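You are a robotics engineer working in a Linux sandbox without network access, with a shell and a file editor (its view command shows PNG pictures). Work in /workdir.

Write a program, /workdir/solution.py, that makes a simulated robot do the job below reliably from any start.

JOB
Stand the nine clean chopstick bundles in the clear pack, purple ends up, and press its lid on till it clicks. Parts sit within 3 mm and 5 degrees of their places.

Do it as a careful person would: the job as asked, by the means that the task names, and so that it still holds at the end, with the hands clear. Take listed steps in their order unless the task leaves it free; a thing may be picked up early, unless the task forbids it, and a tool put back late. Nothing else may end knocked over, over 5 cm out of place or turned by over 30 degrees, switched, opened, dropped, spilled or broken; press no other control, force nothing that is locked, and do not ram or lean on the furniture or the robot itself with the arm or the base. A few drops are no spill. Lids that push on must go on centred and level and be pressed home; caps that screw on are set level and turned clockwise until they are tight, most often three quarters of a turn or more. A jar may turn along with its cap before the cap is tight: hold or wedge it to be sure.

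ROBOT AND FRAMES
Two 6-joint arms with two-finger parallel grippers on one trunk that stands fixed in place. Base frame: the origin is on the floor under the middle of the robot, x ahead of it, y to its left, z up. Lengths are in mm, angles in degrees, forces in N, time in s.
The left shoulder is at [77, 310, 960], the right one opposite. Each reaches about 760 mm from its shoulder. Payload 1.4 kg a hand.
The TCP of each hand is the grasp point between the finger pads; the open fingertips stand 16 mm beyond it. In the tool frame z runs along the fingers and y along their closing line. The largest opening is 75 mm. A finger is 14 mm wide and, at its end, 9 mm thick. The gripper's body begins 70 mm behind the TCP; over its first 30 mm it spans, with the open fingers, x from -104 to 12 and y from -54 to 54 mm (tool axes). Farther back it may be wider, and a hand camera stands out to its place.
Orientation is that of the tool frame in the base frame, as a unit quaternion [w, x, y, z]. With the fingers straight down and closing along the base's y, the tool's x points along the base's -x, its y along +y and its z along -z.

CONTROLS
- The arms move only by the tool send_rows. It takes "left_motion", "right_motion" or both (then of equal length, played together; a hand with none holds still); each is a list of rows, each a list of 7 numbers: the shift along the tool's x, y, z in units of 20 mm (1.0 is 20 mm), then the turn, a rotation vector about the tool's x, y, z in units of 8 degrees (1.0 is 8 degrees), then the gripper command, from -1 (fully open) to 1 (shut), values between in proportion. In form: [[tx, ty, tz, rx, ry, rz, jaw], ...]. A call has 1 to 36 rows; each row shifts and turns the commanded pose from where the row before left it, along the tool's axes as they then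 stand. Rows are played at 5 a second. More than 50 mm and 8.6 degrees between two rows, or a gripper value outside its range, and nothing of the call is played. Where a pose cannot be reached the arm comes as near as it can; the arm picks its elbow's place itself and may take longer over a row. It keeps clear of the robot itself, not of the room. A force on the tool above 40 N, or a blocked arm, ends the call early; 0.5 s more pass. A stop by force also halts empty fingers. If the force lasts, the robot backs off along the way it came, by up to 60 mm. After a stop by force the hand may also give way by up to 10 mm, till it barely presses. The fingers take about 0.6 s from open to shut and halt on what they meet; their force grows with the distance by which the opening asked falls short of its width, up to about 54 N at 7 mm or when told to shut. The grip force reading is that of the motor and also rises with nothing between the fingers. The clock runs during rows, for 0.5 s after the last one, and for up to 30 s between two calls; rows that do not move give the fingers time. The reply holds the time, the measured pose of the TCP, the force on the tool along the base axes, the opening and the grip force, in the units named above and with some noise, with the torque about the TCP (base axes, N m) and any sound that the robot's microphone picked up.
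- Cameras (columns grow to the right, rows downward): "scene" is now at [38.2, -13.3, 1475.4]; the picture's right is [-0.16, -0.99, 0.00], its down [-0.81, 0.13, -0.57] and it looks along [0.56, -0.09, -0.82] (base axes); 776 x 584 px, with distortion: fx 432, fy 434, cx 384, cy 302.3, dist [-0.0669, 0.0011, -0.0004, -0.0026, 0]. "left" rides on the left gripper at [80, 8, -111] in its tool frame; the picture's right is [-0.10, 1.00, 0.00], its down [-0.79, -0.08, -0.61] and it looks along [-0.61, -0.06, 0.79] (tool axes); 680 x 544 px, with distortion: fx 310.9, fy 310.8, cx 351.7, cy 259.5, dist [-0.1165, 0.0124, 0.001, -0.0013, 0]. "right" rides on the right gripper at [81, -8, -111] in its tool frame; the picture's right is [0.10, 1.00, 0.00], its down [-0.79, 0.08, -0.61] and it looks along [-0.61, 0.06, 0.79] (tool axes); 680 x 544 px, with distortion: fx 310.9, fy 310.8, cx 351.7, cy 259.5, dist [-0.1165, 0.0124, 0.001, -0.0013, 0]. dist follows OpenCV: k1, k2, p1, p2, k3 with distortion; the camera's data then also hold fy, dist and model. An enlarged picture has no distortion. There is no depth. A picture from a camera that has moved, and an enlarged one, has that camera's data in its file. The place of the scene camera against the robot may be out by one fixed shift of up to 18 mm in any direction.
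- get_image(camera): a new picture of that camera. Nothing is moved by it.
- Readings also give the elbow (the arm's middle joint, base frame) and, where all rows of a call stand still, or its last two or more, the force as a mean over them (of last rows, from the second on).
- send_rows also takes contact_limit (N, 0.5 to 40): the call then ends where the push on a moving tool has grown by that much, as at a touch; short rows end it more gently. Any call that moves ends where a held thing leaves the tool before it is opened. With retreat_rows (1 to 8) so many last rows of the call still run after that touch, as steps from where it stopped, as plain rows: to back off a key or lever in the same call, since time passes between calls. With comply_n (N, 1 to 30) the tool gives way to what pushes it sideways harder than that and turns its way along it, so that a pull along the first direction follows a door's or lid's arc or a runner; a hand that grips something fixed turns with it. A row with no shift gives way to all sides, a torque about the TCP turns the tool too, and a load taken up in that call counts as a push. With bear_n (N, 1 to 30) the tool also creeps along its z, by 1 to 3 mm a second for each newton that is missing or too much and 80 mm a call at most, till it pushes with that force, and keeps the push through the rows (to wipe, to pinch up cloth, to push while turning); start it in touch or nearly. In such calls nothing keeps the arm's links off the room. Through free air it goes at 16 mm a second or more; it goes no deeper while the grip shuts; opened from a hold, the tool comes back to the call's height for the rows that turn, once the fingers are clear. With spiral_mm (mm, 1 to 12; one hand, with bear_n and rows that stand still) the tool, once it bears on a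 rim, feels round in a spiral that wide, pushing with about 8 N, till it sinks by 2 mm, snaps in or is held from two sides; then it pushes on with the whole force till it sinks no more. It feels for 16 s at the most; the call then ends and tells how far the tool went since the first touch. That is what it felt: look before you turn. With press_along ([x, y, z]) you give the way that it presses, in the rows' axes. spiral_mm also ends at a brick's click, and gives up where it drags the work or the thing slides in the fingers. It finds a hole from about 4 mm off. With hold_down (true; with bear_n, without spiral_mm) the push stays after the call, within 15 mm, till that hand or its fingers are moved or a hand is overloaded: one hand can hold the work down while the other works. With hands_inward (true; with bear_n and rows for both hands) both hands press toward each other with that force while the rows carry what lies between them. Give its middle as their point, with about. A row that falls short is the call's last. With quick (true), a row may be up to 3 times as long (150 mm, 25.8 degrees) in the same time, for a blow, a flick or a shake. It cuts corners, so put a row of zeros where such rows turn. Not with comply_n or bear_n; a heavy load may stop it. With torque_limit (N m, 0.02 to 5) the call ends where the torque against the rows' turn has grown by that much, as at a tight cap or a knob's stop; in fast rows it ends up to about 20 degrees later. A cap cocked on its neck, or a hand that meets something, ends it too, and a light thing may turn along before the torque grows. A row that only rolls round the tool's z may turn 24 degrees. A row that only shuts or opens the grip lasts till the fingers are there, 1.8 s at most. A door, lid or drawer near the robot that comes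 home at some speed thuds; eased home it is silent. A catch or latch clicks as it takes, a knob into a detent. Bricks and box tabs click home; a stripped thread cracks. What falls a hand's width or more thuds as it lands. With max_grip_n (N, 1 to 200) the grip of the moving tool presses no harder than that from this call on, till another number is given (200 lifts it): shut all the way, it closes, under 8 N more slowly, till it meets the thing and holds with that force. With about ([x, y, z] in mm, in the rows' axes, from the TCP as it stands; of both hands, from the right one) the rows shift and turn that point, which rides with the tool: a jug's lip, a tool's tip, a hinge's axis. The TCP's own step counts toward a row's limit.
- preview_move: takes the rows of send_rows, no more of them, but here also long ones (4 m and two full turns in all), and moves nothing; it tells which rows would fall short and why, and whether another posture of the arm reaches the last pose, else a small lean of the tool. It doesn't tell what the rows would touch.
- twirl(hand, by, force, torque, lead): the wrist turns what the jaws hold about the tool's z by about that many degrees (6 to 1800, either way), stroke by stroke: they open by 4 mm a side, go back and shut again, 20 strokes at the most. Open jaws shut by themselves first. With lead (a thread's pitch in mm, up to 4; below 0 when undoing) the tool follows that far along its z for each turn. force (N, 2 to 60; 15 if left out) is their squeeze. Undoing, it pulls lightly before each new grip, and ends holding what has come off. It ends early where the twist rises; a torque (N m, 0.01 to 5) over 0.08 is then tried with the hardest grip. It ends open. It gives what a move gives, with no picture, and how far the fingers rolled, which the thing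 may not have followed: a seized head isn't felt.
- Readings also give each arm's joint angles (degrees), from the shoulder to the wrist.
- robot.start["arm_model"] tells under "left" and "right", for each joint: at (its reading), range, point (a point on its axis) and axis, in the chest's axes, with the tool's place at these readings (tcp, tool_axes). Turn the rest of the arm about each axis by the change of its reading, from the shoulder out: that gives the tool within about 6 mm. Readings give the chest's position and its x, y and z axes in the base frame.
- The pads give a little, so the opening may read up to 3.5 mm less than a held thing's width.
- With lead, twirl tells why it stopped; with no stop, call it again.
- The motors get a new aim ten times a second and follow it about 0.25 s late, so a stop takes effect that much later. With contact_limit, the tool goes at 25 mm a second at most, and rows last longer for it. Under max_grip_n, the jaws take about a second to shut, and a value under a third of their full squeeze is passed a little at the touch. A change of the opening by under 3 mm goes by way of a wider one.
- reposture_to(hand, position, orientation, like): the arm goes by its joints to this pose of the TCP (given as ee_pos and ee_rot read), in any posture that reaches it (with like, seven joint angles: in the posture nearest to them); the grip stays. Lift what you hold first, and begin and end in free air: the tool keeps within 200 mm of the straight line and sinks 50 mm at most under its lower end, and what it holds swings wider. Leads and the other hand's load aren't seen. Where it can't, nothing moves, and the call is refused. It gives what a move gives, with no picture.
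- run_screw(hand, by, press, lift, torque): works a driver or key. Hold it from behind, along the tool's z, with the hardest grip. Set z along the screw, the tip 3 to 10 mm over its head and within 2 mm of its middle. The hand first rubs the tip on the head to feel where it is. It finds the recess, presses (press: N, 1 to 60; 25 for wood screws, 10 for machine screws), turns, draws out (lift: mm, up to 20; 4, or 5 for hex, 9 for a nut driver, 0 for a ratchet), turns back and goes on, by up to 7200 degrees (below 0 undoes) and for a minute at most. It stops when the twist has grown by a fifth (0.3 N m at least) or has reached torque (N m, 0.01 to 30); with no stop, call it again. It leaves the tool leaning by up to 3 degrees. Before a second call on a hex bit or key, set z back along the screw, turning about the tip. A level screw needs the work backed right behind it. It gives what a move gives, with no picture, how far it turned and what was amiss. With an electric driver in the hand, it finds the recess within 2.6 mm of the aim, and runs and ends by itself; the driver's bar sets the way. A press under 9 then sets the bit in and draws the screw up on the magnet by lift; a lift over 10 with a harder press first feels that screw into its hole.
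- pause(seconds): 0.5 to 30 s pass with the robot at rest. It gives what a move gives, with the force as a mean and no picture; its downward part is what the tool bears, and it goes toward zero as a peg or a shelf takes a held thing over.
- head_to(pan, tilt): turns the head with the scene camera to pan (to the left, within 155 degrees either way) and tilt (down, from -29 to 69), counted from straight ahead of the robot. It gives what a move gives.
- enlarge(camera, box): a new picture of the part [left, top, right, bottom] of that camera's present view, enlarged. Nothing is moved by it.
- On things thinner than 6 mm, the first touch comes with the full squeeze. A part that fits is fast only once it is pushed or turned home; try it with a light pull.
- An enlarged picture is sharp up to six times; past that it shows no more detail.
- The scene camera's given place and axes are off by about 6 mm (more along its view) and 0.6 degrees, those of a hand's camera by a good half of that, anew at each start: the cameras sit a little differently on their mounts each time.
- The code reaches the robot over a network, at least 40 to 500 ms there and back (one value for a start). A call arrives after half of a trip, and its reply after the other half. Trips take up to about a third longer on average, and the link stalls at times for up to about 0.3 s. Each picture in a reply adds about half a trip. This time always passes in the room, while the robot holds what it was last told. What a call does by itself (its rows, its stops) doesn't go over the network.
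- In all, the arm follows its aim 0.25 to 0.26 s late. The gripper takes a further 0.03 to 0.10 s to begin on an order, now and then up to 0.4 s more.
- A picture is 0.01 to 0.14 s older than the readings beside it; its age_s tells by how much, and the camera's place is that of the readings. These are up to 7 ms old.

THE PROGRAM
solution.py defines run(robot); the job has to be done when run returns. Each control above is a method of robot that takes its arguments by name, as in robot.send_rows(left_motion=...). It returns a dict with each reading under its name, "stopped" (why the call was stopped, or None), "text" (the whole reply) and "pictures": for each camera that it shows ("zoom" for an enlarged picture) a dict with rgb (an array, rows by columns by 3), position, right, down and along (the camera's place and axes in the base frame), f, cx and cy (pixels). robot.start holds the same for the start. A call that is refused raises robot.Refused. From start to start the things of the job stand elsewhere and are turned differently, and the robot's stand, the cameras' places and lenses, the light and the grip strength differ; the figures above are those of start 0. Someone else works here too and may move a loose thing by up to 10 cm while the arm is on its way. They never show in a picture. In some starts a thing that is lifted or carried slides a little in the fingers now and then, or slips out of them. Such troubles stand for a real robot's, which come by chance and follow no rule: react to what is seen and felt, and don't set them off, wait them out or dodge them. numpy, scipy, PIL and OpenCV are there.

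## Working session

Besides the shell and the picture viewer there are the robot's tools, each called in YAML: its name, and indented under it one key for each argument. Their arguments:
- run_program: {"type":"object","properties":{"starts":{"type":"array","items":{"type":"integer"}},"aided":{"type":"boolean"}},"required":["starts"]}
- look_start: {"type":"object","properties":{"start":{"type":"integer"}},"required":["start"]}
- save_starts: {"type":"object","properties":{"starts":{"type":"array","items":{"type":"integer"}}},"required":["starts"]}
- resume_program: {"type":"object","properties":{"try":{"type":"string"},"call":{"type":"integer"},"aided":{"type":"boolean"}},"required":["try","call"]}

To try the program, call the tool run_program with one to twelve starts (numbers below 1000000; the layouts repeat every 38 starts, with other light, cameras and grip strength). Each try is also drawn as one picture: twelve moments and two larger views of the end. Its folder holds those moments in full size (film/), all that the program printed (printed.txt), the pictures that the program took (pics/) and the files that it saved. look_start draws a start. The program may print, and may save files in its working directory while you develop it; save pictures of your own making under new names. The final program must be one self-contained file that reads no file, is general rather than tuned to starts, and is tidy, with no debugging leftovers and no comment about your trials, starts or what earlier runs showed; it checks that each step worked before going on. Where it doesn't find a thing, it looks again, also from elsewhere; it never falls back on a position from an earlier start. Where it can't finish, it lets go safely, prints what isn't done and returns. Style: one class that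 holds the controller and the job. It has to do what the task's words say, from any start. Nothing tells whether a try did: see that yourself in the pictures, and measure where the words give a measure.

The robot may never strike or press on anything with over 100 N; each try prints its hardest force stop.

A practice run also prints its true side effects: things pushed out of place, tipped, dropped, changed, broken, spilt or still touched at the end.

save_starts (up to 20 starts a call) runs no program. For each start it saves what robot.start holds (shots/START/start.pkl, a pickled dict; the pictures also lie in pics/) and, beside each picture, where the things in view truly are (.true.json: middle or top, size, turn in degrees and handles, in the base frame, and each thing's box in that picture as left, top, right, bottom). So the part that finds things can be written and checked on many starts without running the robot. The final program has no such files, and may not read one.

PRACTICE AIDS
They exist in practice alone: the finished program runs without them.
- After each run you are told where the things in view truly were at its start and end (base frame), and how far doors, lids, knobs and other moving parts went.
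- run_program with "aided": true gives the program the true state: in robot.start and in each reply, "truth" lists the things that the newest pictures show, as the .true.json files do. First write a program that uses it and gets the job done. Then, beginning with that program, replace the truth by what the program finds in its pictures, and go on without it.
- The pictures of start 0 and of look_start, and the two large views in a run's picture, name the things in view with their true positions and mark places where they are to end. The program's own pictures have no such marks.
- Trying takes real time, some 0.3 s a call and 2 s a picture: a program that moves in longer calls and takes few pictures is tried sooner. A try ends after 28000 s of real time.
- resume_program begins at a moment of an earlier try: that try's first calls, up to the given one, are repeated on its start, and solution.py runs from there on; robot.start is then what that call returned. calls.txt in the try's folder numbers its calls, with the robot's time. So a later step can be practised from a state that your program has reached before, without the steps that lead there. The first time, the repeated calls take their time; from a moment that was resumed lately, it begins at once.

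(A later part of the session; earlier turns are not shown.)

```bash
cd /workdir; cat src/a_head.py src/b_edges.py
```

```text
"""Stands nine chopstick bundles in their pack, purple ends up, and presses the lid on.

Lengths are in mm and angles in degrees. A pose is a 4 x 4 matrix in the base frame.
A bundle's z points to its purple end and its x runs across the flat sleeves.
The pack and the lid have their origin on the table, z up, and the lid's x along its tab.
"""
import itertools

import cv2
import numpy as np
from scipy import ndimage
from scipy.spatial.transform import Rotation

SIGN = {'left': 1.0, 'right': -1.0}
OTHER = {'left': 'right', 'right': 'left'}
TABLE = 740.0
PITCH = 31.0            # from cell to cell
DIVIDER_TOP = 129.0     # heights above the table
PACK_RIM = 148.0
PACK_FLOOR = 12.0
LID_SEAT = 130.0
LID_HEIGHT = 131.0      # without its tab
TAB = np.array([28.0, 2.0, 17.0])       # half sizes
CARDS = 320.0           # how far behind the pack the instruction cards stand
HALF_LENGTH = 120.0     # of a bundle
SAG = np.array([0.05, 0.08, 0.23, 0.85])        # how far the joints yield unread, for each N m
PLAY = [0.4] * 3 + [0.1] * 3                    # what no model of the arm foretells
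X, Y, Z = np.eye(3)
inv = np.linalg.inv
norm = np.linalg.norm


def turn(vector):
    return cv2.Rodrigues(np.radians(np.asarray(vector, float)))[0]


def pose(place=(0, 0, 0), axes=np.eye(3)):
    T = np.eye(4)
    T[:3, :3], T[:3, 3] = axes, place
    return T


def nudge(step):
    """The pose for three shifts and a rotation vector."""
    return pose(step[:3], turn(step[3:6]))


def gap(A, B):
    """The step that leads from pose A to pose B, along A's axes."""
    D = inv(A) @ B
    return np.r_[D[:3, 3], Rotation.from_matrix(D[:3, :3]).as_rotvec(degrees=True)]


def carry(T, points):
    return np.asarray(points, float) @ T[:3, :3].T + T[:3, 3]


def unit(vectors):
    return vectors / (norm(vectors, axis=-1, keepdims=True) + 1e-12)


def pointing(heading, dip, roll=0):
    """Tool axes for fingers that point along a heading and dip below the level."""
    return turn(Z * heading) @ turn(Y * (90 + dip)) @ turn(Z * roll)


def box(T, x, y, z):
    """A solid, as its middle's pose and its half sizes, from three spans along T's axes."""
    spans = np.array([x, y, z], float)
    return T @ pose(spans.mean(1)), np.abs(np.diff(spans)[:, 0]) / 2


def grid(*spans):
    """Points about 2 mm apart, from a span or a single value for each axis."""
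    steps = [np.linspace(np.min(span), np.max(span), int(np.ptp(span) / 2) + 1) for span in spans]
    return np.stack(np.meshgrid(*steps), -1).reshape(-1, 3)


def links(side, q):
    """The tool's pose, and the four points from shoulder to wrist, at these joint angles."""
    axes, place, points = turn(Z * q[0]), np.array([60, 300 * SIGN[side], 960]), []
    for bend, link in zip((0, q[1], q[2] - 90, q[3]), ([20, 0, 0], [0, 0, 264], [245, 0, 60], [74, 0, 0])):
        axes = axes @ turn(Y * bend)
        place = place + axes @ link
        points.append(place)
    axes = axes @ pointing(q[4], 0, q[5])
    return pose(place + axes @ [44, 0, 166.3], axes), np.array(points)


def joints(side, T):
    """The joint angles for a tool pose, and how far they keep from their limits."""
    upper, fore = 264, np.hypot(245, 60)
    wrist = carry(T, [-44, 0, -166.3]) - [60, 300 * SIGN[side], 960]
    swing = np.degrees(np.arctan2(wrist[1], wrist[0]))
    axes = turn(Z * -swing) @ T[:3, :3]
    dip = np.arctan2(-axes[2, 2], axes[0, 2])
    out, up = norm(wrist[:2]) - 20 - 74 * np.cos(dip), wrist[2] + 74 * np.sin(dip)
    span = np.hypot(out, up)
    bend = np.arccos(np.clip((span ** 2 - upper ** 2 - fore ** 2) / (2 * upper * fore), -1, 1))
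    shoulder = np.degrees(np.arctan2(out, up) - np.arctan2(fore * np.sin(bend), upper + fore * np.cos(bend)))
    elbow = np.degrees(bend + np.arctan2(60, 245))
    pitch = np.degrees(dip) + 90 - shoulder - elbow
    yaw = np.degrees(np.arcsin(np.clip(axes[1, 2], -1, 1)))
    below = np.array([-np.sin(dip), 0, -np.cos(dip)])
    roll = np.degrees(np.arctan2(-below @ axes[:, 1], below @ axes[:, 0]))
    margin = min(118 - shoulder, shoulder + 88, 175 - elbow, upper + fore - span - 4,
                 88 - abs(pitch), 88 - abs(yaw), 118 - abs(roll), 100 - abs(swing))
    return np.array([swing, shoulder, elbow, pitch, yaw, roll]), margin


def weight_torques(side, q):
    """Roughly what the arm's weight asks of its second to fifth joint, in N m."""
    T, P = links(side, q)
    across = turn(Z * q[0]) @ Y
    axes = [across, across, across, np.cross(unit(P[3] - P[2]), across)]
    places = np.array([(P[0] + P[1]) / 2, (P[1] + P[2]) / 2, P[3], P[3] + T[:3, :3] @ [6, 0, 58]])
    weights = np.array([1.2, 1.0, 0.4, 0.95])[:, None] * -9.8e-3 * Z
    return np.array([np.cross(places[j:] - P[j], weights[j:]).sum(0) @ axes[j] for j in range(4)])


def hand_solids(T, opening):
    half = opening / 2
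    solids = [box(T, (-104, 12), (-max(half + 17, 44), max(half + 17, 44)), (-100, -70)),
              box(T, (-82, -6), (-38, 38), (-200, -100)), box(T, (10, 96), (-22, 22), (-135, -97))]
    for way in (1, -1):
        for back, thick, span in ((10, 10, (-4, 16)), (32, 13, (-30, -4)), (70, 16, (-70, -30))):
            solids.append(box(T, (-back, 7), (way * half, way * (half + thick)), span))
    return solids


def arm_solids(side, T):
    q = joints(side, T)[0]
    P, across, solids = links(side, q)[1], turn(Z * q[0]) @ Y, []
    for a, b, r in zip(P, P[1:], (45, 42, 34)):
        along = unit(b - a)
        solids.append(box(pose(a, np.c_[along, across, np.cross(along, across)]),
                          (-r, norm(b - a) + r), (-r, r), (-r, r)))
    return solids


def thing_solids(kind, T):
    if kind == 'pack':
        return [box(T, (-52, 52), (-52, 52), (0, PACK_RIM)), box(T, (-63, 63), (-63, 63), (0, 42))]
    if kind == 'lid':
        return [box(T, (-52, 52), (-52, 52), (0, LID_HEIGHT)), box(T, (-28, 28), (-2, 2), (LID_HEIGHT, 165))]
    return [box(T, (-12, 12), (-13, 13), (-HALF_LENGTH, HALF_LENGTH))]


def cloud(solids):
    """Points that fill the solids."""
    points = []
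    for T, half in solids:
        steps = [np.linspace(-h, h, 2 + int(h / 14)) for h in half]
        points.append(carry(T, np.stack(np.meshgrid(*steps), -1).reshape(-1, 3)))
    return np.vstack(points)


def clearance(points, solids):
    frames, halves = map(np.array, zip(*solids))
    beyond = np.abs((points - frames[:, None, :3, 3]) @ frames[:, :3, :3]) - halves[:, None]
    return (norm(np.maximum(beyond, 0), axis=2) + np.minimum(beyond.max(2), 0)).min()


def hidden(points, eye, solids):
    """Which points lie behind a solid, as seen from the eye."""
    frames, halves = map(np.array, zip(*solids))
    start = (eye - frames[:, None, :3, 3]) @ frames[:, :3, :3]
    ray = (points - eye) @ frames[:, :3, :3] + 1e-9
    a, b = (-halves[:, None] - start) / ray, (halves[:, None] - start) / ray
    enter, leave = np.minimum(a, b).max(2), np.maximum(a, b).min(2)
    return ((enter < leave) & (enter > 0) & (enter < 1)).any(0)


def camera_pose(shot):
    u, _, v = np.linalg.svd(np.c_[shot['right'], shot['down'], shot['along']])
    return pose(shot['position'], u @ v)


def project(view, eye, points):
    """The pixels of points in a view whose camera has the pose eye."""
    x, y, z = np.moveaxis((points - eye[:3, 3]) @ eye[:3, :3], -1, 0)
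    x, y = x / np.maximum(z, 1), y / np.maximum(z, 1)
    k1, k2, p1, p2 = view['dist'][:4]
    r = np.minimum(x * x + y * y, 4)
    gain = 1 + k1 * r + k2 * r * r
    bent = [x * gain + 2 * p1 * x * y + p2 * (r + 2 * x * x), y * gain + p1 * (r + 2 * y * y) + 2 * p2 * x * y]
    return np.stack(bent, -1) * view['focal'] + view['centre']


def sample(image, pixels):
    """A one-channel image at these pixels; NaN outside it."""
    flat = np.float32(pixels).reshape(-1, 2)
    padded = np.pad(flat, ((0, 1024 - len(flat) % 1024), (0, 0))).reshape(-1, 1024, 2)
    values = cv2.remap(image, padded, None, cv2.INTER_LINEAR, borderValue=np.nan)
    return values.ravel()[:len(flat)].reshape(pixels.shape[:-1])


def layers(rgb):
    """How bright, dark, purple, warm and wooden each pixel is."""
    red, green, blue = np.moveaxis(np.log(cv2.GaussianBlur(np.float32(rgb), (0, 0), 0.7) + 12), 2, 0)
    purple = np.minimum((red + blue) / 2 - green, 2 * (blue - green) + 0.15)
    return {'bright': np.float32(rgb[..., 0]) / max(np.percentile(rgb[..., 0], 99), 100).astype(np.float32),
            'dark': np.float32(np.median(green) - green),
            'purple': np.clip(np.minimum(purple, 2 * (red - green) + 0.1) * 3, -0.1, 1),
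            'warm': np.clip((red - blue) * 2.5, -0.6, 0.5),
            'wood': np.clip(np.minimum(red - green, green - blue) * 4 - 0.3, 0, 1)}


def strokes(start, end, outward, count):
    """Points along a straight edge, each followed by the edge's direction and its outward normal."""
    points = np.linspace(start, end, count)
    return np.c_[points, np.tile(np.r_[unit(np.subtract(end, start)), outward], (count, 1))]


def find_edges(profiles, offsets, pixel, is_line):
    """Where each profile falls from bright to dark, or has a thin line, and whether it clearly does."""
    step = offsets[1] - offsets[0]
    blur = max(0.8, 0.8 * pixel / step)
    strength = -2.5 * blur ** (1 + is_line) * ndimage.gaussian_filter1d(
        profiles, blur, axis=1, order=1 + is_line, mode='nearest')
    best = np.clip((strength * np.exp(-0.4 * (offsets / offsets[-1]) ** 2)).argmax(1), 1, len(offsets) - 2)
    before, peak, after = (strength[np.arange(len(best)), best + i] for i in (-1, 0, 1))
    shift = np.clip(0.5 * (before - after) / np.minimum(before - 2 * peak + after, -1e-9), -1, 1)
    return offsets[best] + shift * step, (peak > 0.04) & (best > 1) & (best < len(offsets) - 2)


def pack_outlines(eye, held):
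    lines = [strokes(a * 44 + b * offset + Z * DIVIDER_TOP, -a * 44 + b * offset + Z * DIVIDER_TOP, b, 18)
             for a, b in ((X, Y), (Y, X)) for offset in (-PITCH / 2, PITCH / 2)]
    return {'grid': ('bright', lines)}


def lid_outlines(eye, held):
    middle, tab, near, far, corners = Z * (LID_HEIGHT + TAB[2]), [], [], [], []
    for a, b in itertools.combinations([X, -X, Y, -Y, Z, -Z], 2):
        if a @ b == 0 and (a @ (eye - middle - a * TAB) > 0) != (b @ (eye - middle - b * TAB) > 0):
            edge, along = middle + (a + b) * TAB, np.cross(a, b) * (TAB - 1.5)
            tab.append(strokes(edge - along, edge + along, a + b, int(norm(along) / 2.5) + 1))
    for out, along in ((X, Y), (-X, Y), (Y, X), (-Y, X)):
        facing = out @ eye > 52
        for height, way in ((0.3, -1), (11.5, 1)):
            if abs(out @ unit(eye - out * 52)) > 0.25:
                (near if facing else far).append(
                    strokes(out * 52 + along * 46 + Z * height, out * 52 - along * 46 + Z * height, Z * way, 12))
        if facing and abs(along @ eye) < out @ eye:
            corners += [strokes(out * 52 + way * 52 + Z * 2, out * 52 + way * 52 + Z * 10, way, 5)
                        for way in (along, -along) if way @ eye < 52]
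    return {'tab': ('purple', tab), 'corners': ('dark', corners), 'near rim': ('dark', near), 'far rim': ('warm', [] if held else far)}


def bundle_outlines(eye, held):
    corners = np.array([[x, y, 0] for x, y in itertools.product((-1, 1), (-1, 1))])
    corners = np.vstack([corners * [10, 13.1, 0], corners * [12.3, 8, 0]])
    bearing = np.cross(unit(corners - eye * [1, 1, 0]), unit(-eye * [1, 1, 0]))[:, 2]
    rims = corners[[bearing.argmin(), bearing.argmax()]]
    face, facing = 10 * np.sign(eye[0]), abs(eye[0]) > 0.8 * abs(eye[1])

    def silhouette(first, last, count):
        return [strokes(rim + Z * first, rim + Z * last, unit(rim - rims.mean(0)), count) for rim in rims]

    def end(way, face):
        return [strokes([face, -9, 120.3 * way], [face, 9, 120.3 * way], Z * way, 8)] * int(facing)

    sides = [strokes([face, 13.1 * way, -114], [face, 13.1 * way, 72], Y * way, 28) for way in (1, -1)
             if facing and eye[1] * way - 13 < 0.03 * abs(eye[0])]
    if not held:
        return {'band': ('purple', silhouette(86, 114, 5)), 'sides': ('bright', sides),
                'ends': ('bright', end(1, face) + end(-1, face))}
    flank = 12.5 * np.sign(eye[1])
    cuff = [strokes([12.3 * np.sign(eye[0]), -9, 80], [12.3 * np.sign(eye[0]), 9, 80], -Z, 8) if facing
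            else strokes([-10, flank, 80], [10, flank, 80], -Z, 8)]
    return {'band': ('purple', silhouette(84, 112, 10)), 'cuff': ('purple', cuff),
            'top': ('purple', end(1, face if eye[2] < HALF_LENGTH else -face)),
            'body': ('warm', silhouette(-112, -10, 24) * int(eye[2] > 300)),
            'foot': ('warm', end(-1, face) * int(eye[2] > 300))}


OUTLINES = {'pack': pack_outlines, 'lid': lid_outlines, 'bundle': bundle_outlines}


def bundle_pattern(strip):
    """A bright bar with dark flanks and ends."""
    body = [strip('bright', 22, (a, 0), (a + 100, 0), 18) for a in (-110, 10)]
    flanks = [strip('bright', 22, (-105, 19 * s), (105, 19 * s), 6) for s in (1, -1)]
    ends = [strip('bright', 22, (126 * s, 0), (134 * s, 0), 12) for s in (1, -1)]
    return np.mean(body, 0) - 0.7 * np.max(flanks, 0) - 0.3 * np.mean(ends, 0)


def pack_pattern(strip):
    """Four thin bright dividers, crossed, behind a wooden bar."""
    lines = []
    for a, b in (np.eye(2), np.eye(2)[::-1]):
        for offset in (-PITCH / 2, PITCH / 2):
            on, *beside = (strip('bright', DIVIDER_TOP, a * 42 + b * (offset + d), -a * 42 + b * (offset + d), 2)
                           for d in (0, -5, 5))
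            lines.append(on - np.max(beside, 0))
    return np.min(lines, 0) + np.mean(lines, 0) + 0.2 * strip('wood', 30, (-58, -55), (-58, 55), 10)


def lid_pattern(strip):
    """A purple plate with nothing purple around it, over a thin dark square."""
    tab = [strip('purple', LID_HEIGHT + up, (12 * s, 0), (25 * s, 0), 2) for up in (6, 29) for s in (1, -1)]
    around = [strip('purple', LID_HEIGHT + 17, (-30, 36 * s), (30, 36 * s), 6) for s in (1, -1)]
    around += [strip('purple', LID_HEIGHT + 17, (48 * s, -20), (48 * s, 20), 6) for s in (1, -1)]
    rim = []
    for a, b in (np.eye(2), np.eye(2)[::-1], -np.eye(2), -np.eye(2)[::-1]):
        on, *beside = (strip('dark', 6, a * 40 + b * d, -a * 40 + b * d, 2) for d in (52, 40, 64))
        rim.append(np.clip(on - np.max(beside, 0), -0.03, 0.15))
    return np.minimum(np.min(tab, 0), 0.5) + 0.3 * np.mean(tab, 0) - np.mean(around, 0) + np.sum(rim, 0)


def tab_grip(heading, dip):
    """The pose, in the lid's frame, of a tool that holds the tab."""
    return pose(Z * (LID_HEIGHT + 20), pointing(heading, dip))


def lying(place, heading):
    """The pose of a bundle that lies flat on the table, its purple end along the heading."""
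    return pose([*place[:2], TABLE + 12.5], turn(Z * heading) @ np.c_[Z, -Y, X])
```

```bash
cd /workdir; cat src/c_core.py src/d_move.py src/e_survey.py
```

```text
class Trouble(Exception):
    """A step of the job did not work."""


class Packer:
    """The job, with one joint estimate of where the things are and of how far off the arms and cameras read."""

    def __init__(self, robot):
        self.robot = robot
        self.read, self.opening = {}, {}
        self.take(robot.start)
        self.lens = {side: inv(self.read[side]) @ camera_pose(robot.start['pictures'][side]) for side in SIGN}
        self.state, self.cover, self.slot = np.zeros(0), np.zeros((0, 0)), {}
        self.things = {}
        self.random = np.random.default_rng(0)
        self.command = dict(self.read)
        self.jaw = {side: -1.0 for side in SIGN}
        self.restart('scene', [9] * 3 + [0.7] * 3)
        for side in SIGN:
            self.restart(side, [1, 1, 1, 2.5, 2.5, 2.5] + [0.06, 0.06, 0.15, 0.25] + [7] * 3 + [0.9] * 3)
            self.restart(side + ' camera', [2.5] * 3 + [0.3] * 3)
            self.restart(side + ' play', PLAY)

    # ------------------------------------------------------------------ what is known

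    def restart(self, name, spread):
        """Sets a part of the state to zero, with this uncertainty."""
        if name not in self.slot:
            self.slot[name] = np.arange(len(spread)) + len(self.state)
            self.state, self.cover = np.pad(self.state, (0, len(spread))), np.pad(self.cover, (0, len(spread)))
        self.fade(name, spread, 0)

    def fade(self, name, spread, keep):
        """Keeps only a share of what is known of a part of the state."""
        part = self.slot[name]
        self.state[part] *= keep
        self.cover[part] *= keep
        self.cover[:, part] *= keep
        self.cover[part, part] += (1 - keep ** 2) * np.square(spread)

    def doubt(self, name, spread):
        self.cover[self.slot[name], self.slot[name]] += np.square(spread)

    def take(self, reply):
        """Keeps the readings of a reply."""
        self.reply = reply
        for side in SIGN:
            axes = Rotation.from_quat(np.roll(reply[side + '_ee_rot'], -1)).as_matrix()
            self.read[side] = pose(reply[side + '_ee_pos'], axes)
            self.opening[side] = reply[side + '_gripper_width']

    def hand(self, side, read=None):
        """Where the tool truly is at a reading."""
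        read = self.read[side] if read is None else read
        q = joints(side, read)[0]
        error = self.state[self.slot[side]]
        sag = np.r_[0, (error[6:10] + SAG) * weight_torques(side, q), 0]
        mount = pose([60, 300 * SIGN[side], 960])
        arm = mount @ nudge(error[10:]) @ inv(mount) @ links(side, q + error[:6] + sag)[0]
        return arm @ inv(links(side, q)[0]) @ read @ nudge(self.state[self.slot[side + ' play']])

    def eye(self, view):
        """Where a view's camera truly is."""
        name = view['camera']
        if name == 'scene':
            error = self.state[self.slot[name]]
            return pose(view['pose'][:3, 3] + error[:3], turn(error[3:]) @ view['pose'][:3, :3])
        return self.hand(name) @ self.lens[name] @ nudge(self.state[self.slot[name + ' camera']])

    def where(self, name):
        thing = self.things[name]
        anchor = self.hand(thing['hand']) if thing['hand'] else thing['anchor']
        return anchor @ nudge(self.state[self.slot[name]]) @ thing['pose']

    def note(self, name, kind, T, spread=(6, 6, 0.3, 0.2, 0.2, 3)):
        """Records a thing that rests at about this pose."""
        self.things[name] = {'kind': kind, 'hand': None, 'anchor': pose(T[:3, 3]), 'pose': pose(axes=T[:3, :3])}
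        self.restart(name, spread)

    def held(self, name):
        """The pose of a held thing in its tool's frame."""
        return nudge(self.state[self.slot[name]]) @ self.things[name]['pose']

    def held_by(self, side):
        return [name for name, thing in self.things.items() if thing['hand'] == side]

    def solids(self, without=()):
        """The things and the arms as boxes."""
        solids = [box(pose(), (-400, 160), (-420, 420), (0, 895)), box(pose(), (-100, 20), (-60, 60), (0, 1400))]
        if 'pack' in self.things:
            solids.append(box(self.where('pack'), (CARDS, CARDS + 300), (-700, 700), (0, 270)))
        for name, thing in self.things.items():
            if name not in without:
                solids += thing_solids(thing['kind'], self.where(name))
        for side in set(SIGN) - set(without):
            solids += hand_solids(self.hand(side), self.opening[side]) + arm_solids(side, self.read[side])
        return solids

    # ------------------------------------------------------------------ seeing

    def picture(self, camera, around=None):
        """A new view; an enlarged one if points are given that it has to show."""
        if around is None:
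            reply = self.robot.get_image(camera=camera)
        else:
            pixels = project(self.whole, self.eye(self.whole), around)
            size = np.array(self.whole['bright'].shape[::-1])
            half = size * np.clip(np.ptp(pixels, axis=0) / size, 1 / 6, 1).max() / 2
            middle = np.clip((pixels.min(0) + pixels.max(0)) / 2, half, size - half)
            reply = self.robot.enlarge(camera=camera, box=[int(v) for v in np.r_[middle - half, middle + half]])
        shot = reply['pictures'][camera if around is None else 'zoom']
        if camera in SIGN:
            self.read[camera] = camera_pose(shot) @ inv(self.lens[camera])
        return dict(layers(np.asarray(shot['rgb'])), camera=camera, pose=camera_pose(shot),
                    focal=[shot['f'], shot.get('fy', shot['f'])], centre=[shot['cx'], shot['cy']],
                    dist=shot.get('dist', np.zeros(4)))

    def linearise(self, function, parts):
        """A pose, and how it shifts and turns about the origin with each number of the state."""
        T = function()
        slopes = np.zeros((6, len(self.state)))
        for i in np.concatenate([self.slot[part] for part in parts]):
            self.state[i] += 1e-3
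            D = function() @ inv(T)
            self.state[i] -= 1e-3
            slopes[:, i] = np.r_[D[:3, 3], D[2, 1], D[0, 2], D[1, 0]] / 1e-3
        return T, slopes

    def sightings(self, views, names):
        """For each view and thing, the points of its edges that should show."""
        def arm(side):
            return [side, side + ' play'] if side in SIGN else []

        poses = {name: self.linearise(lambda: self.where(name), [name] + arm(self.things[name]['hand']))
                 for name in names}
        solids = self.solids(without=names)
        own = {name: thing_solids(self.things[name]['kind'], poses[name][0]) for name in names}
        for view in views:
            camera = view['camera']
            parts = arm(camera) + [camera + ' camera' if camera in SIGN else camera]
            eye, eye_slopes = self.linearise(lambda: self.eye(view), parts)
            for name, (T, slopes) in poses.items():
                others = solids + [solid for other in names if other != name for solid in own[other]]
                thing = self.things[name]
                for part, (layer, edge) in OUTLINES[thing['kind']](carry(inv(T), eye[:3, 3]), thing['hand']).items():
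                    edge = np.vstack(edge + [np.zeros((0, 9))])
                    if not len(edge):
                        continue
                    points = carry(T, edge[:, :3])
                    across = unit(np.cross(points - eye[:3, 3], edge[:, 3:6] @ T[:3, :3].T))
                    across *= np.sign(np.sum(across * (edge[:, 6:] @ T[:3, :3].T), 1, keepdims=True) + 1e-9)
                    shown = np.isfinite(sample(view[layer], project(view, eye, points)))
                    shown &= ~hidden(points, eye[:3, 3], others)
                    if shown.any():
                        yield dict(name=name, part=part, view=view, eye=eye, image=view[layer], is_line=part == 'grid',
                                   points=points[shown], across=across[shown], slopes=slopes - eye_slopes)

    def search(self, views, names, cover):
        """Jumps to the one of many likely states whose outlines fit the views best."""
        steps = self.random.multivariate_normal(np.zeros(len(cover)), cover, 3000, method='eigh')
        score = np.zeros(len(steps))
        for seen in self.sightings(views, names):
            if not seen['is_line']:
                twist = (steps @ seen['slopes'].T)[:, None]
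                points = seen['points'] + twist[..., :3] + np.cross(twist[..., 3:], seen['points'])
                image = cv2.GaussianBlur(seen['image'], (0, 0), 1.5)
                inner, outer = (sample(image, project(seen['view'], seen['eye'], points + seen['across'] * d))
                                for d in (-5, 5))
                score += np.nansum(inner - outer, 1)
        self.state += steps[score.argmax()]

    def measure(self, views, names, reaches=(5, 3, 2, 2), rough=False):
        """Corrects the state by the edges of these things. Gives the share of each one's edges that fits."""
        before, firmness = self.state.copy(), inv(self.cover)
        for share in (1.6, 0.4, 0.1) if rough else ():
            self.search(views, names, self.cover * share)
        for reach in reaches:
            slopes, misses, noise, found, owner = [np.zeros((0, len(before)))], [], [], [], []
            for seen in self.sightings(views, names):
                points, across = seen['points'], seen['across']
                pixel = norm(points - seen['eye'][:3, 3], axis=1) / seen['view']['focal'][0]
                offsets = np.linspace(-1, 1, 41) * (reach + 1.5 * np.median(pixel))
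                profiles = sample(seen['image'], project(
                    seen['view'], seen['eye'], points[:, None] + across[:, None] * offsets[:, None]))
                miss, clear = find_edges(np.nan_to_num(profiles), offsets, np.median(pixel), seen['is_line'])
                slopes.append(np.c_[across, np.cross(points, across)] @ seen['slopes'])
                misses += list(miss)
                noise += list(np.maximum(np.hypot(0.35, 0.35 * pixel), reach / 5))
                found += list(clear & np.isfinite(profiles).all(1))
                owner += [(seen['name'], seen['part'])] * len(points)
            slopes, misses, noise, found = np.vstack(slopes), np.array(misses), np.array(noise), np.array(found, bool)
            step = np.zeros(len(before))
            for _ in range(10):
                weight = 0.2 * found / noise ** 2 / (1 + ((misses - slopes @ step) / noise) ** 2) ** 1.5
                firmer = firmness + slopes.T @ (slopes * weight[:, None])
                step = np.linalg.solve(firmer, slopes.T @ (weight * misses) - firmness @ (self.state - before))
            self.state += step
        self.cover = inv(firmer)
        fits = found & (np.abs(misses - slopes @ step) < 2 * noise)
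        shares = {name: {} for name in names}
        for name, part in set(owner):
            mine = np.array([o == (name, part) for o in owner])
            if mine.sum() >= 6:
                shares[name][part] = fits[mine].mean()
        return shares

    def scan(self, view, score, angles, middle, size):
        """Searches the table for a pattern of strips. Gives its matches, best first, as (score, place, angle)."""
        x, y = np.meshgrid(*[np.arange(-s / 2, s / 2, 2) + m for m, s in zip(middle, size)], indexing='ij')
        eye, flats = self.eye(view), {}

        def strip(layer, height, start, end, width):
            if (layer, height) not in flats:
                points = np.stack([x, y, np.full_like(x, TABLE + height)], -1)
                flats[layer, height] = np.nan_to_num(sample(view[layer], project(view, eye, points)))
            kernel = np.zeros((141, 141), np.uint8)
            ends = [np.int32((turn(Z * angle)[:2, :2] @ p / 2 + 70)[::-1] * 16).tolist() for p in (start, end)]
            cv2.line(kernel, *ends, 255, max(1, width // 2 - 1), cv2.LINE_AA, 4)
            return cv2.filter2D(flats[layer, height], -1, np.float32(kernel) / kernel.sum())

        best, turned = np.full(x.shape, -np.inf), np.zeros(x.shape)
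        for angle in angles:
            value = score(strip)
            turned[value > best] = angle
            best = np.maximum(best, value)
        peaks = np.nonzero(best == ndimage.maximum_filter(best, 15))
        return sorted(zip(best[peaks], np.c_[x[peaks], y[peaks]].tolist(), turned[peaks]), reverse=True)

    # ------------------------------------------------------------------ moving

    def aim(self, side, goal):
        """The reading at which the tool truly is at the goal."""
        read = goal
        for _ in range(3):
            read = goal @ inv(self.hand(side, read)) @ read
        return read

    def play(self, paths, **options):
        """Sends each hand's command through its poses."""
        count = max(map(len, paths.values()))
        before = dict(self.read)
        for first in range(0, count, 36):
            motions = {}
            for side, path in paths.items():
                rows = motions[side + '_motion'] = []
                for T in (path + path[-1:] * count)[first:min(first + 36, count)]:
                    rows.append([*map(float, gap(self.command[side], T) / ([20] * 3 + [8] * 3)), self.jaw[side]])
                    self.command[side] = T
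            self.take(self.robot.send_rows(**motions, **options))
            if self.reply['stopped'] or 'out of reach' in self.reply['text']:
                self.command.update({side: self.read[side] for side in paths})
                break
        for side in paths:
            moved = norm(gap(before[side], self.read[side]) / ([200] * 3 + [40] * 3))
            self.fade(side + ' play', PLAY, np.exp(-moved - 0.05))
        if self.reply['stopped'] and 'contact_limit' not in options:
            raise Trouble('a move was stopped: %s' % self.reply['stopped'])

    def shift(self, side, vector, step=10, **options):
        """Moves the command by a vector."""
        count = int(norm(vector) / step) + 1
        self.play({side: [pose(np.multiply(vector, (i + 1) / count)) @ self.command[side] for i in range(count)]}, **options)

    def straight(self, side, goal, step=25, **options):
        """Moves the tool along a straight line, keeping the offset by which the command has to lead it."""
        start = self.command[side]
        change = gap(start, self.aim(side, goal) @ inv(self.read[side]) @ start)
        count = int(max(norm(change[:3]) / step, norm(change[3:]) / min(step / 3, 7))) + 1
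        self.play({side: [start @ nudge(change * (i + 1) / count) for i in range(count)]}, **options)

    def settle(self, side, goal, within=1.5, tries=3):
        for _ in range(tries):
            error = gap(self.hand(side), goal)
            if norm(error[:3]) < within and norm(error[3:]) < within:
                return
            self.straight(side, goal)

    def room(self, side, without=(), opening=None):
        """A function that tells how far this arm and its load keep from all else, with the tool at a pose."""
        load = [name for name in self.held_by(side) if name not in without]
        points = hand_solids(pose(), self.opening[side] if opening is None else opening)
        for name in load:
            points += thing_solids(self.things[name]['kind'], self.held(name))
        points, others = cloud(points), self.solids(without=[side, *load, *without])

        def room(T):
            body = np.vstack([carry(T, points), cloud(arm_solids(side, T)[1:])])
            return min(clearance(body, others), body[:, 2].min() - TABLE + 12)
        return room

    @staticmethod
    def sweep(side, stations):
        """Tool poses, one row apart, while the joints turn evenly from each set of angles to the next."""
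        path = []
        for a, b in zip(stations, stations[1:]):
            shares = np.linspace(0, 1, 13)
            poses = [links(side, a + (b - a) * share)[0] for share in shares]
            steps = np.array([gap(A, B) for A, B in zip(poses, poses[1:])])
            rows = np.cumsum([0, *np.maximum(norm(steps[:, :3], axis=1) / 40, norm(steps[:, 3:], axis=1) / 7) + 1e-6])
            marks = np.linspace(0, rows[-1], int(rows[-1]) + 2)[1:]
            path += [links(side, a + (b - a) * share)[0] for share in np.interp(marks, rows, shares)]
        return path

    def route(self, side, goal, tries=600):
        """The joint angles through which the arm gets to a pose in free air, or None."""
        room, start = self.room(side), self.hand(side)
        first, (last, margin) = joints(side, start)[0], joints(side, goal)
        wanted = min(30, room(start) - 4, room(goal) - 4)
        for attempt in range(tries if margin > 0 else 0):
            stops = [first + (last - first) * share + self.random.normal(size=6) * min(5 + attempt / 4, 30)
                     for share in ([], [self.random.random()], [0.2, 0.8])[bool(attempt) * (1 + attempt % 2)]]
            if (all(joints(side, links(side, q)[0])[1] > 5 and abs(q[4]) < 85 for q in stops)
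                    and all(room(T) > wanted - attempt // 200 * 0.2 * abs(wanted)
                            for T in self.sweep(side, [first, *stops, last]))):
                return stops
        return None

    def travel(self, side, goal, stops=None):
        """Takes the arm to a pose, by a way round where the direct one is not clear."""
        stops = self.route(side, goal) if stops is None else stops
        if stops is None:
            raise Trouble('the %s arm finds no free way' % side)
        first, last = (joints(side, T)[0] for T in (self.command[side], self.aim(side, goal)))
        self.play({side: self.sweep(side, [first, *stops, last])})
        if norm(gap(self.hand(side), goal)[:3]) > 30:
            raise Trouble('the %s arm fell short' % side)

    def grip(self, side, opening, **options):
        """Sets the fingers' opening; 0 shuts them on what is between them."""
        self.jaw[side] = float(1 - opening / 37.5)
        self.play({side: [self.command[side]] * 3}, **options)

    @staticmethod
    def parking(side):
        return pose([250, 480 * SIGN[side], 1030], pointing(35 * SIGN[side], 70))


    def park(self, side):
        if norm(gap(self.hand(side), self.parking(side))[:3]) > 40:
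            self.travel(side, self.parking(side))

    # ------------------------------------------------------------------ finding the things

    def named(self, kind):
        return [name for name, thing in self.things.items() if thing['kind'] == kind]

    def shade(self, views, name, layer, points):
        """A layer's values at those of a thing's points that show in the views."""
        points = carry(self.where(name), points)
        values = np.concatenate([sample(view[layer], project(view, self.eye(view), points[~hidden(
            points, self.eye(view)[:3, 3], self.solids(without=[name]))])) for view in views])
        return values[np.isfinite(values)]

    def find_pack(self):
        self.whole = self.picture('scene')
        for score, place, heading in self.scan(self.whole, pack_pattern, (-6, 0, 6), (450, 0), (500, 800))[:3]:
            self.note('pack', 'pack', pose([*place, TABLE], turn(Z * heading)), (30, 30, 0.3, 0.1, 0.1, 4))
            zoom = self.picture('scene', carry(self.where('pack'), [[-90, -110, 0], [90, 110, PACK_RIM]]))
            if self.measure([zoom], ['pack'], (8, 5, 3, 2, 2))['pack'].get('grid', 0) > 0.6:
                return
        del self.things['pack']
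        raise Trouble('the pack is not found')

    def find_lid(self, view, views):
        """Searches one view for the lid, and measures it in others."""
        pack = self.where('pack')[:2, 3]
        matches = [match for match in self.scan(view, lid_pattern, range(0, 180, 6), pack + [120, 0], (460, 900))
                   if (np.abs(match[1] - pack - [-20, 0]) > [120, 95]).any()]
        for score, place, heading in matches[:5]:
            self.note('lid', 'lid', pose([*place, TABLE], turn(Z * heading)), (6, 6, 0.3, 0.2, 0.2, 5))
            shares = self.measure(views, ['lid'], (8, 5, 3, 2), rough=True)['lid']
            if shares.get('tab', 0) > 0.55:
                return True
            del self.things['lid']
        return False

    def find_bundles(self, views):
        """Finds the bundles that lie on the table, and tells the clean ones from the spoilt."""
        matches = self.scan(self.whole, bundle_pattern, range(-90, 90, 3), self.where('pack')[:2, 3] + [80, 0], (620, 1200))
        names = []
        for number, (score, place, heading) in enumerate(matches[:16]):
            name = 'bundle %d' % number
            self.note(name, 'bundle', lying(place, heading))
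            ends = [np.mean([0, *self.shade([self.whole], name, 'purple', grid(10, (-7, 7), (85 * end, 115 * end)))])
                    for end in (1, -1)]
            del self.things[name]
            if score > 0.15 and abs(ends[0] - ends[1]) > 0.1 and max(ends) > 0.15:
                self.note(name, 'bundle', lying(place, heading + 180 * (ends[1] > ends[0])), (8, 8, 0.3, 0.2, 0.2, 3))
                names.append(name)
        shares = self.measure(views, ['pack'] + names, (8, 5, 3, 2, 2))
        for name in names:
            face = self.shade(views, name, 'dark', grid(11, (-8, 8), (-112, 30)))
            stains = np.mean(face > np.percentile(face, 20) + 0.3) if len(face) else 1
            sides, band = shares[name].get('sides', 0), shares[name].get('band', 0.5)
            if sides < 0.25:
                del self.things[name]
            elif 4 * stains > sides + band / 2 - 0.5:
                self.things[name]['kind'] = 'spoilt'

    def survey(self):
        """Finds what lies on the table with the scene camera."""
        for name in self.named('bundle') + self.named('spoilt') + self.named('lid'):
            if not self.things[name]['hand']:
                del self.things[name]
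        self.whole = self.picture('scene')
        pack = self.where('pack')
        views = [self.picture('scene', carry(pack, [[-110, y - 190, 0], [290, y + 190, 0]])) for y in (-290, 0, 290)]
        self.find_bundles(views)
        self.find_lid(self.whole, [self.picture('scene', carry(pack, [[80, -150, 0], [300, 150, 170]]))])
```

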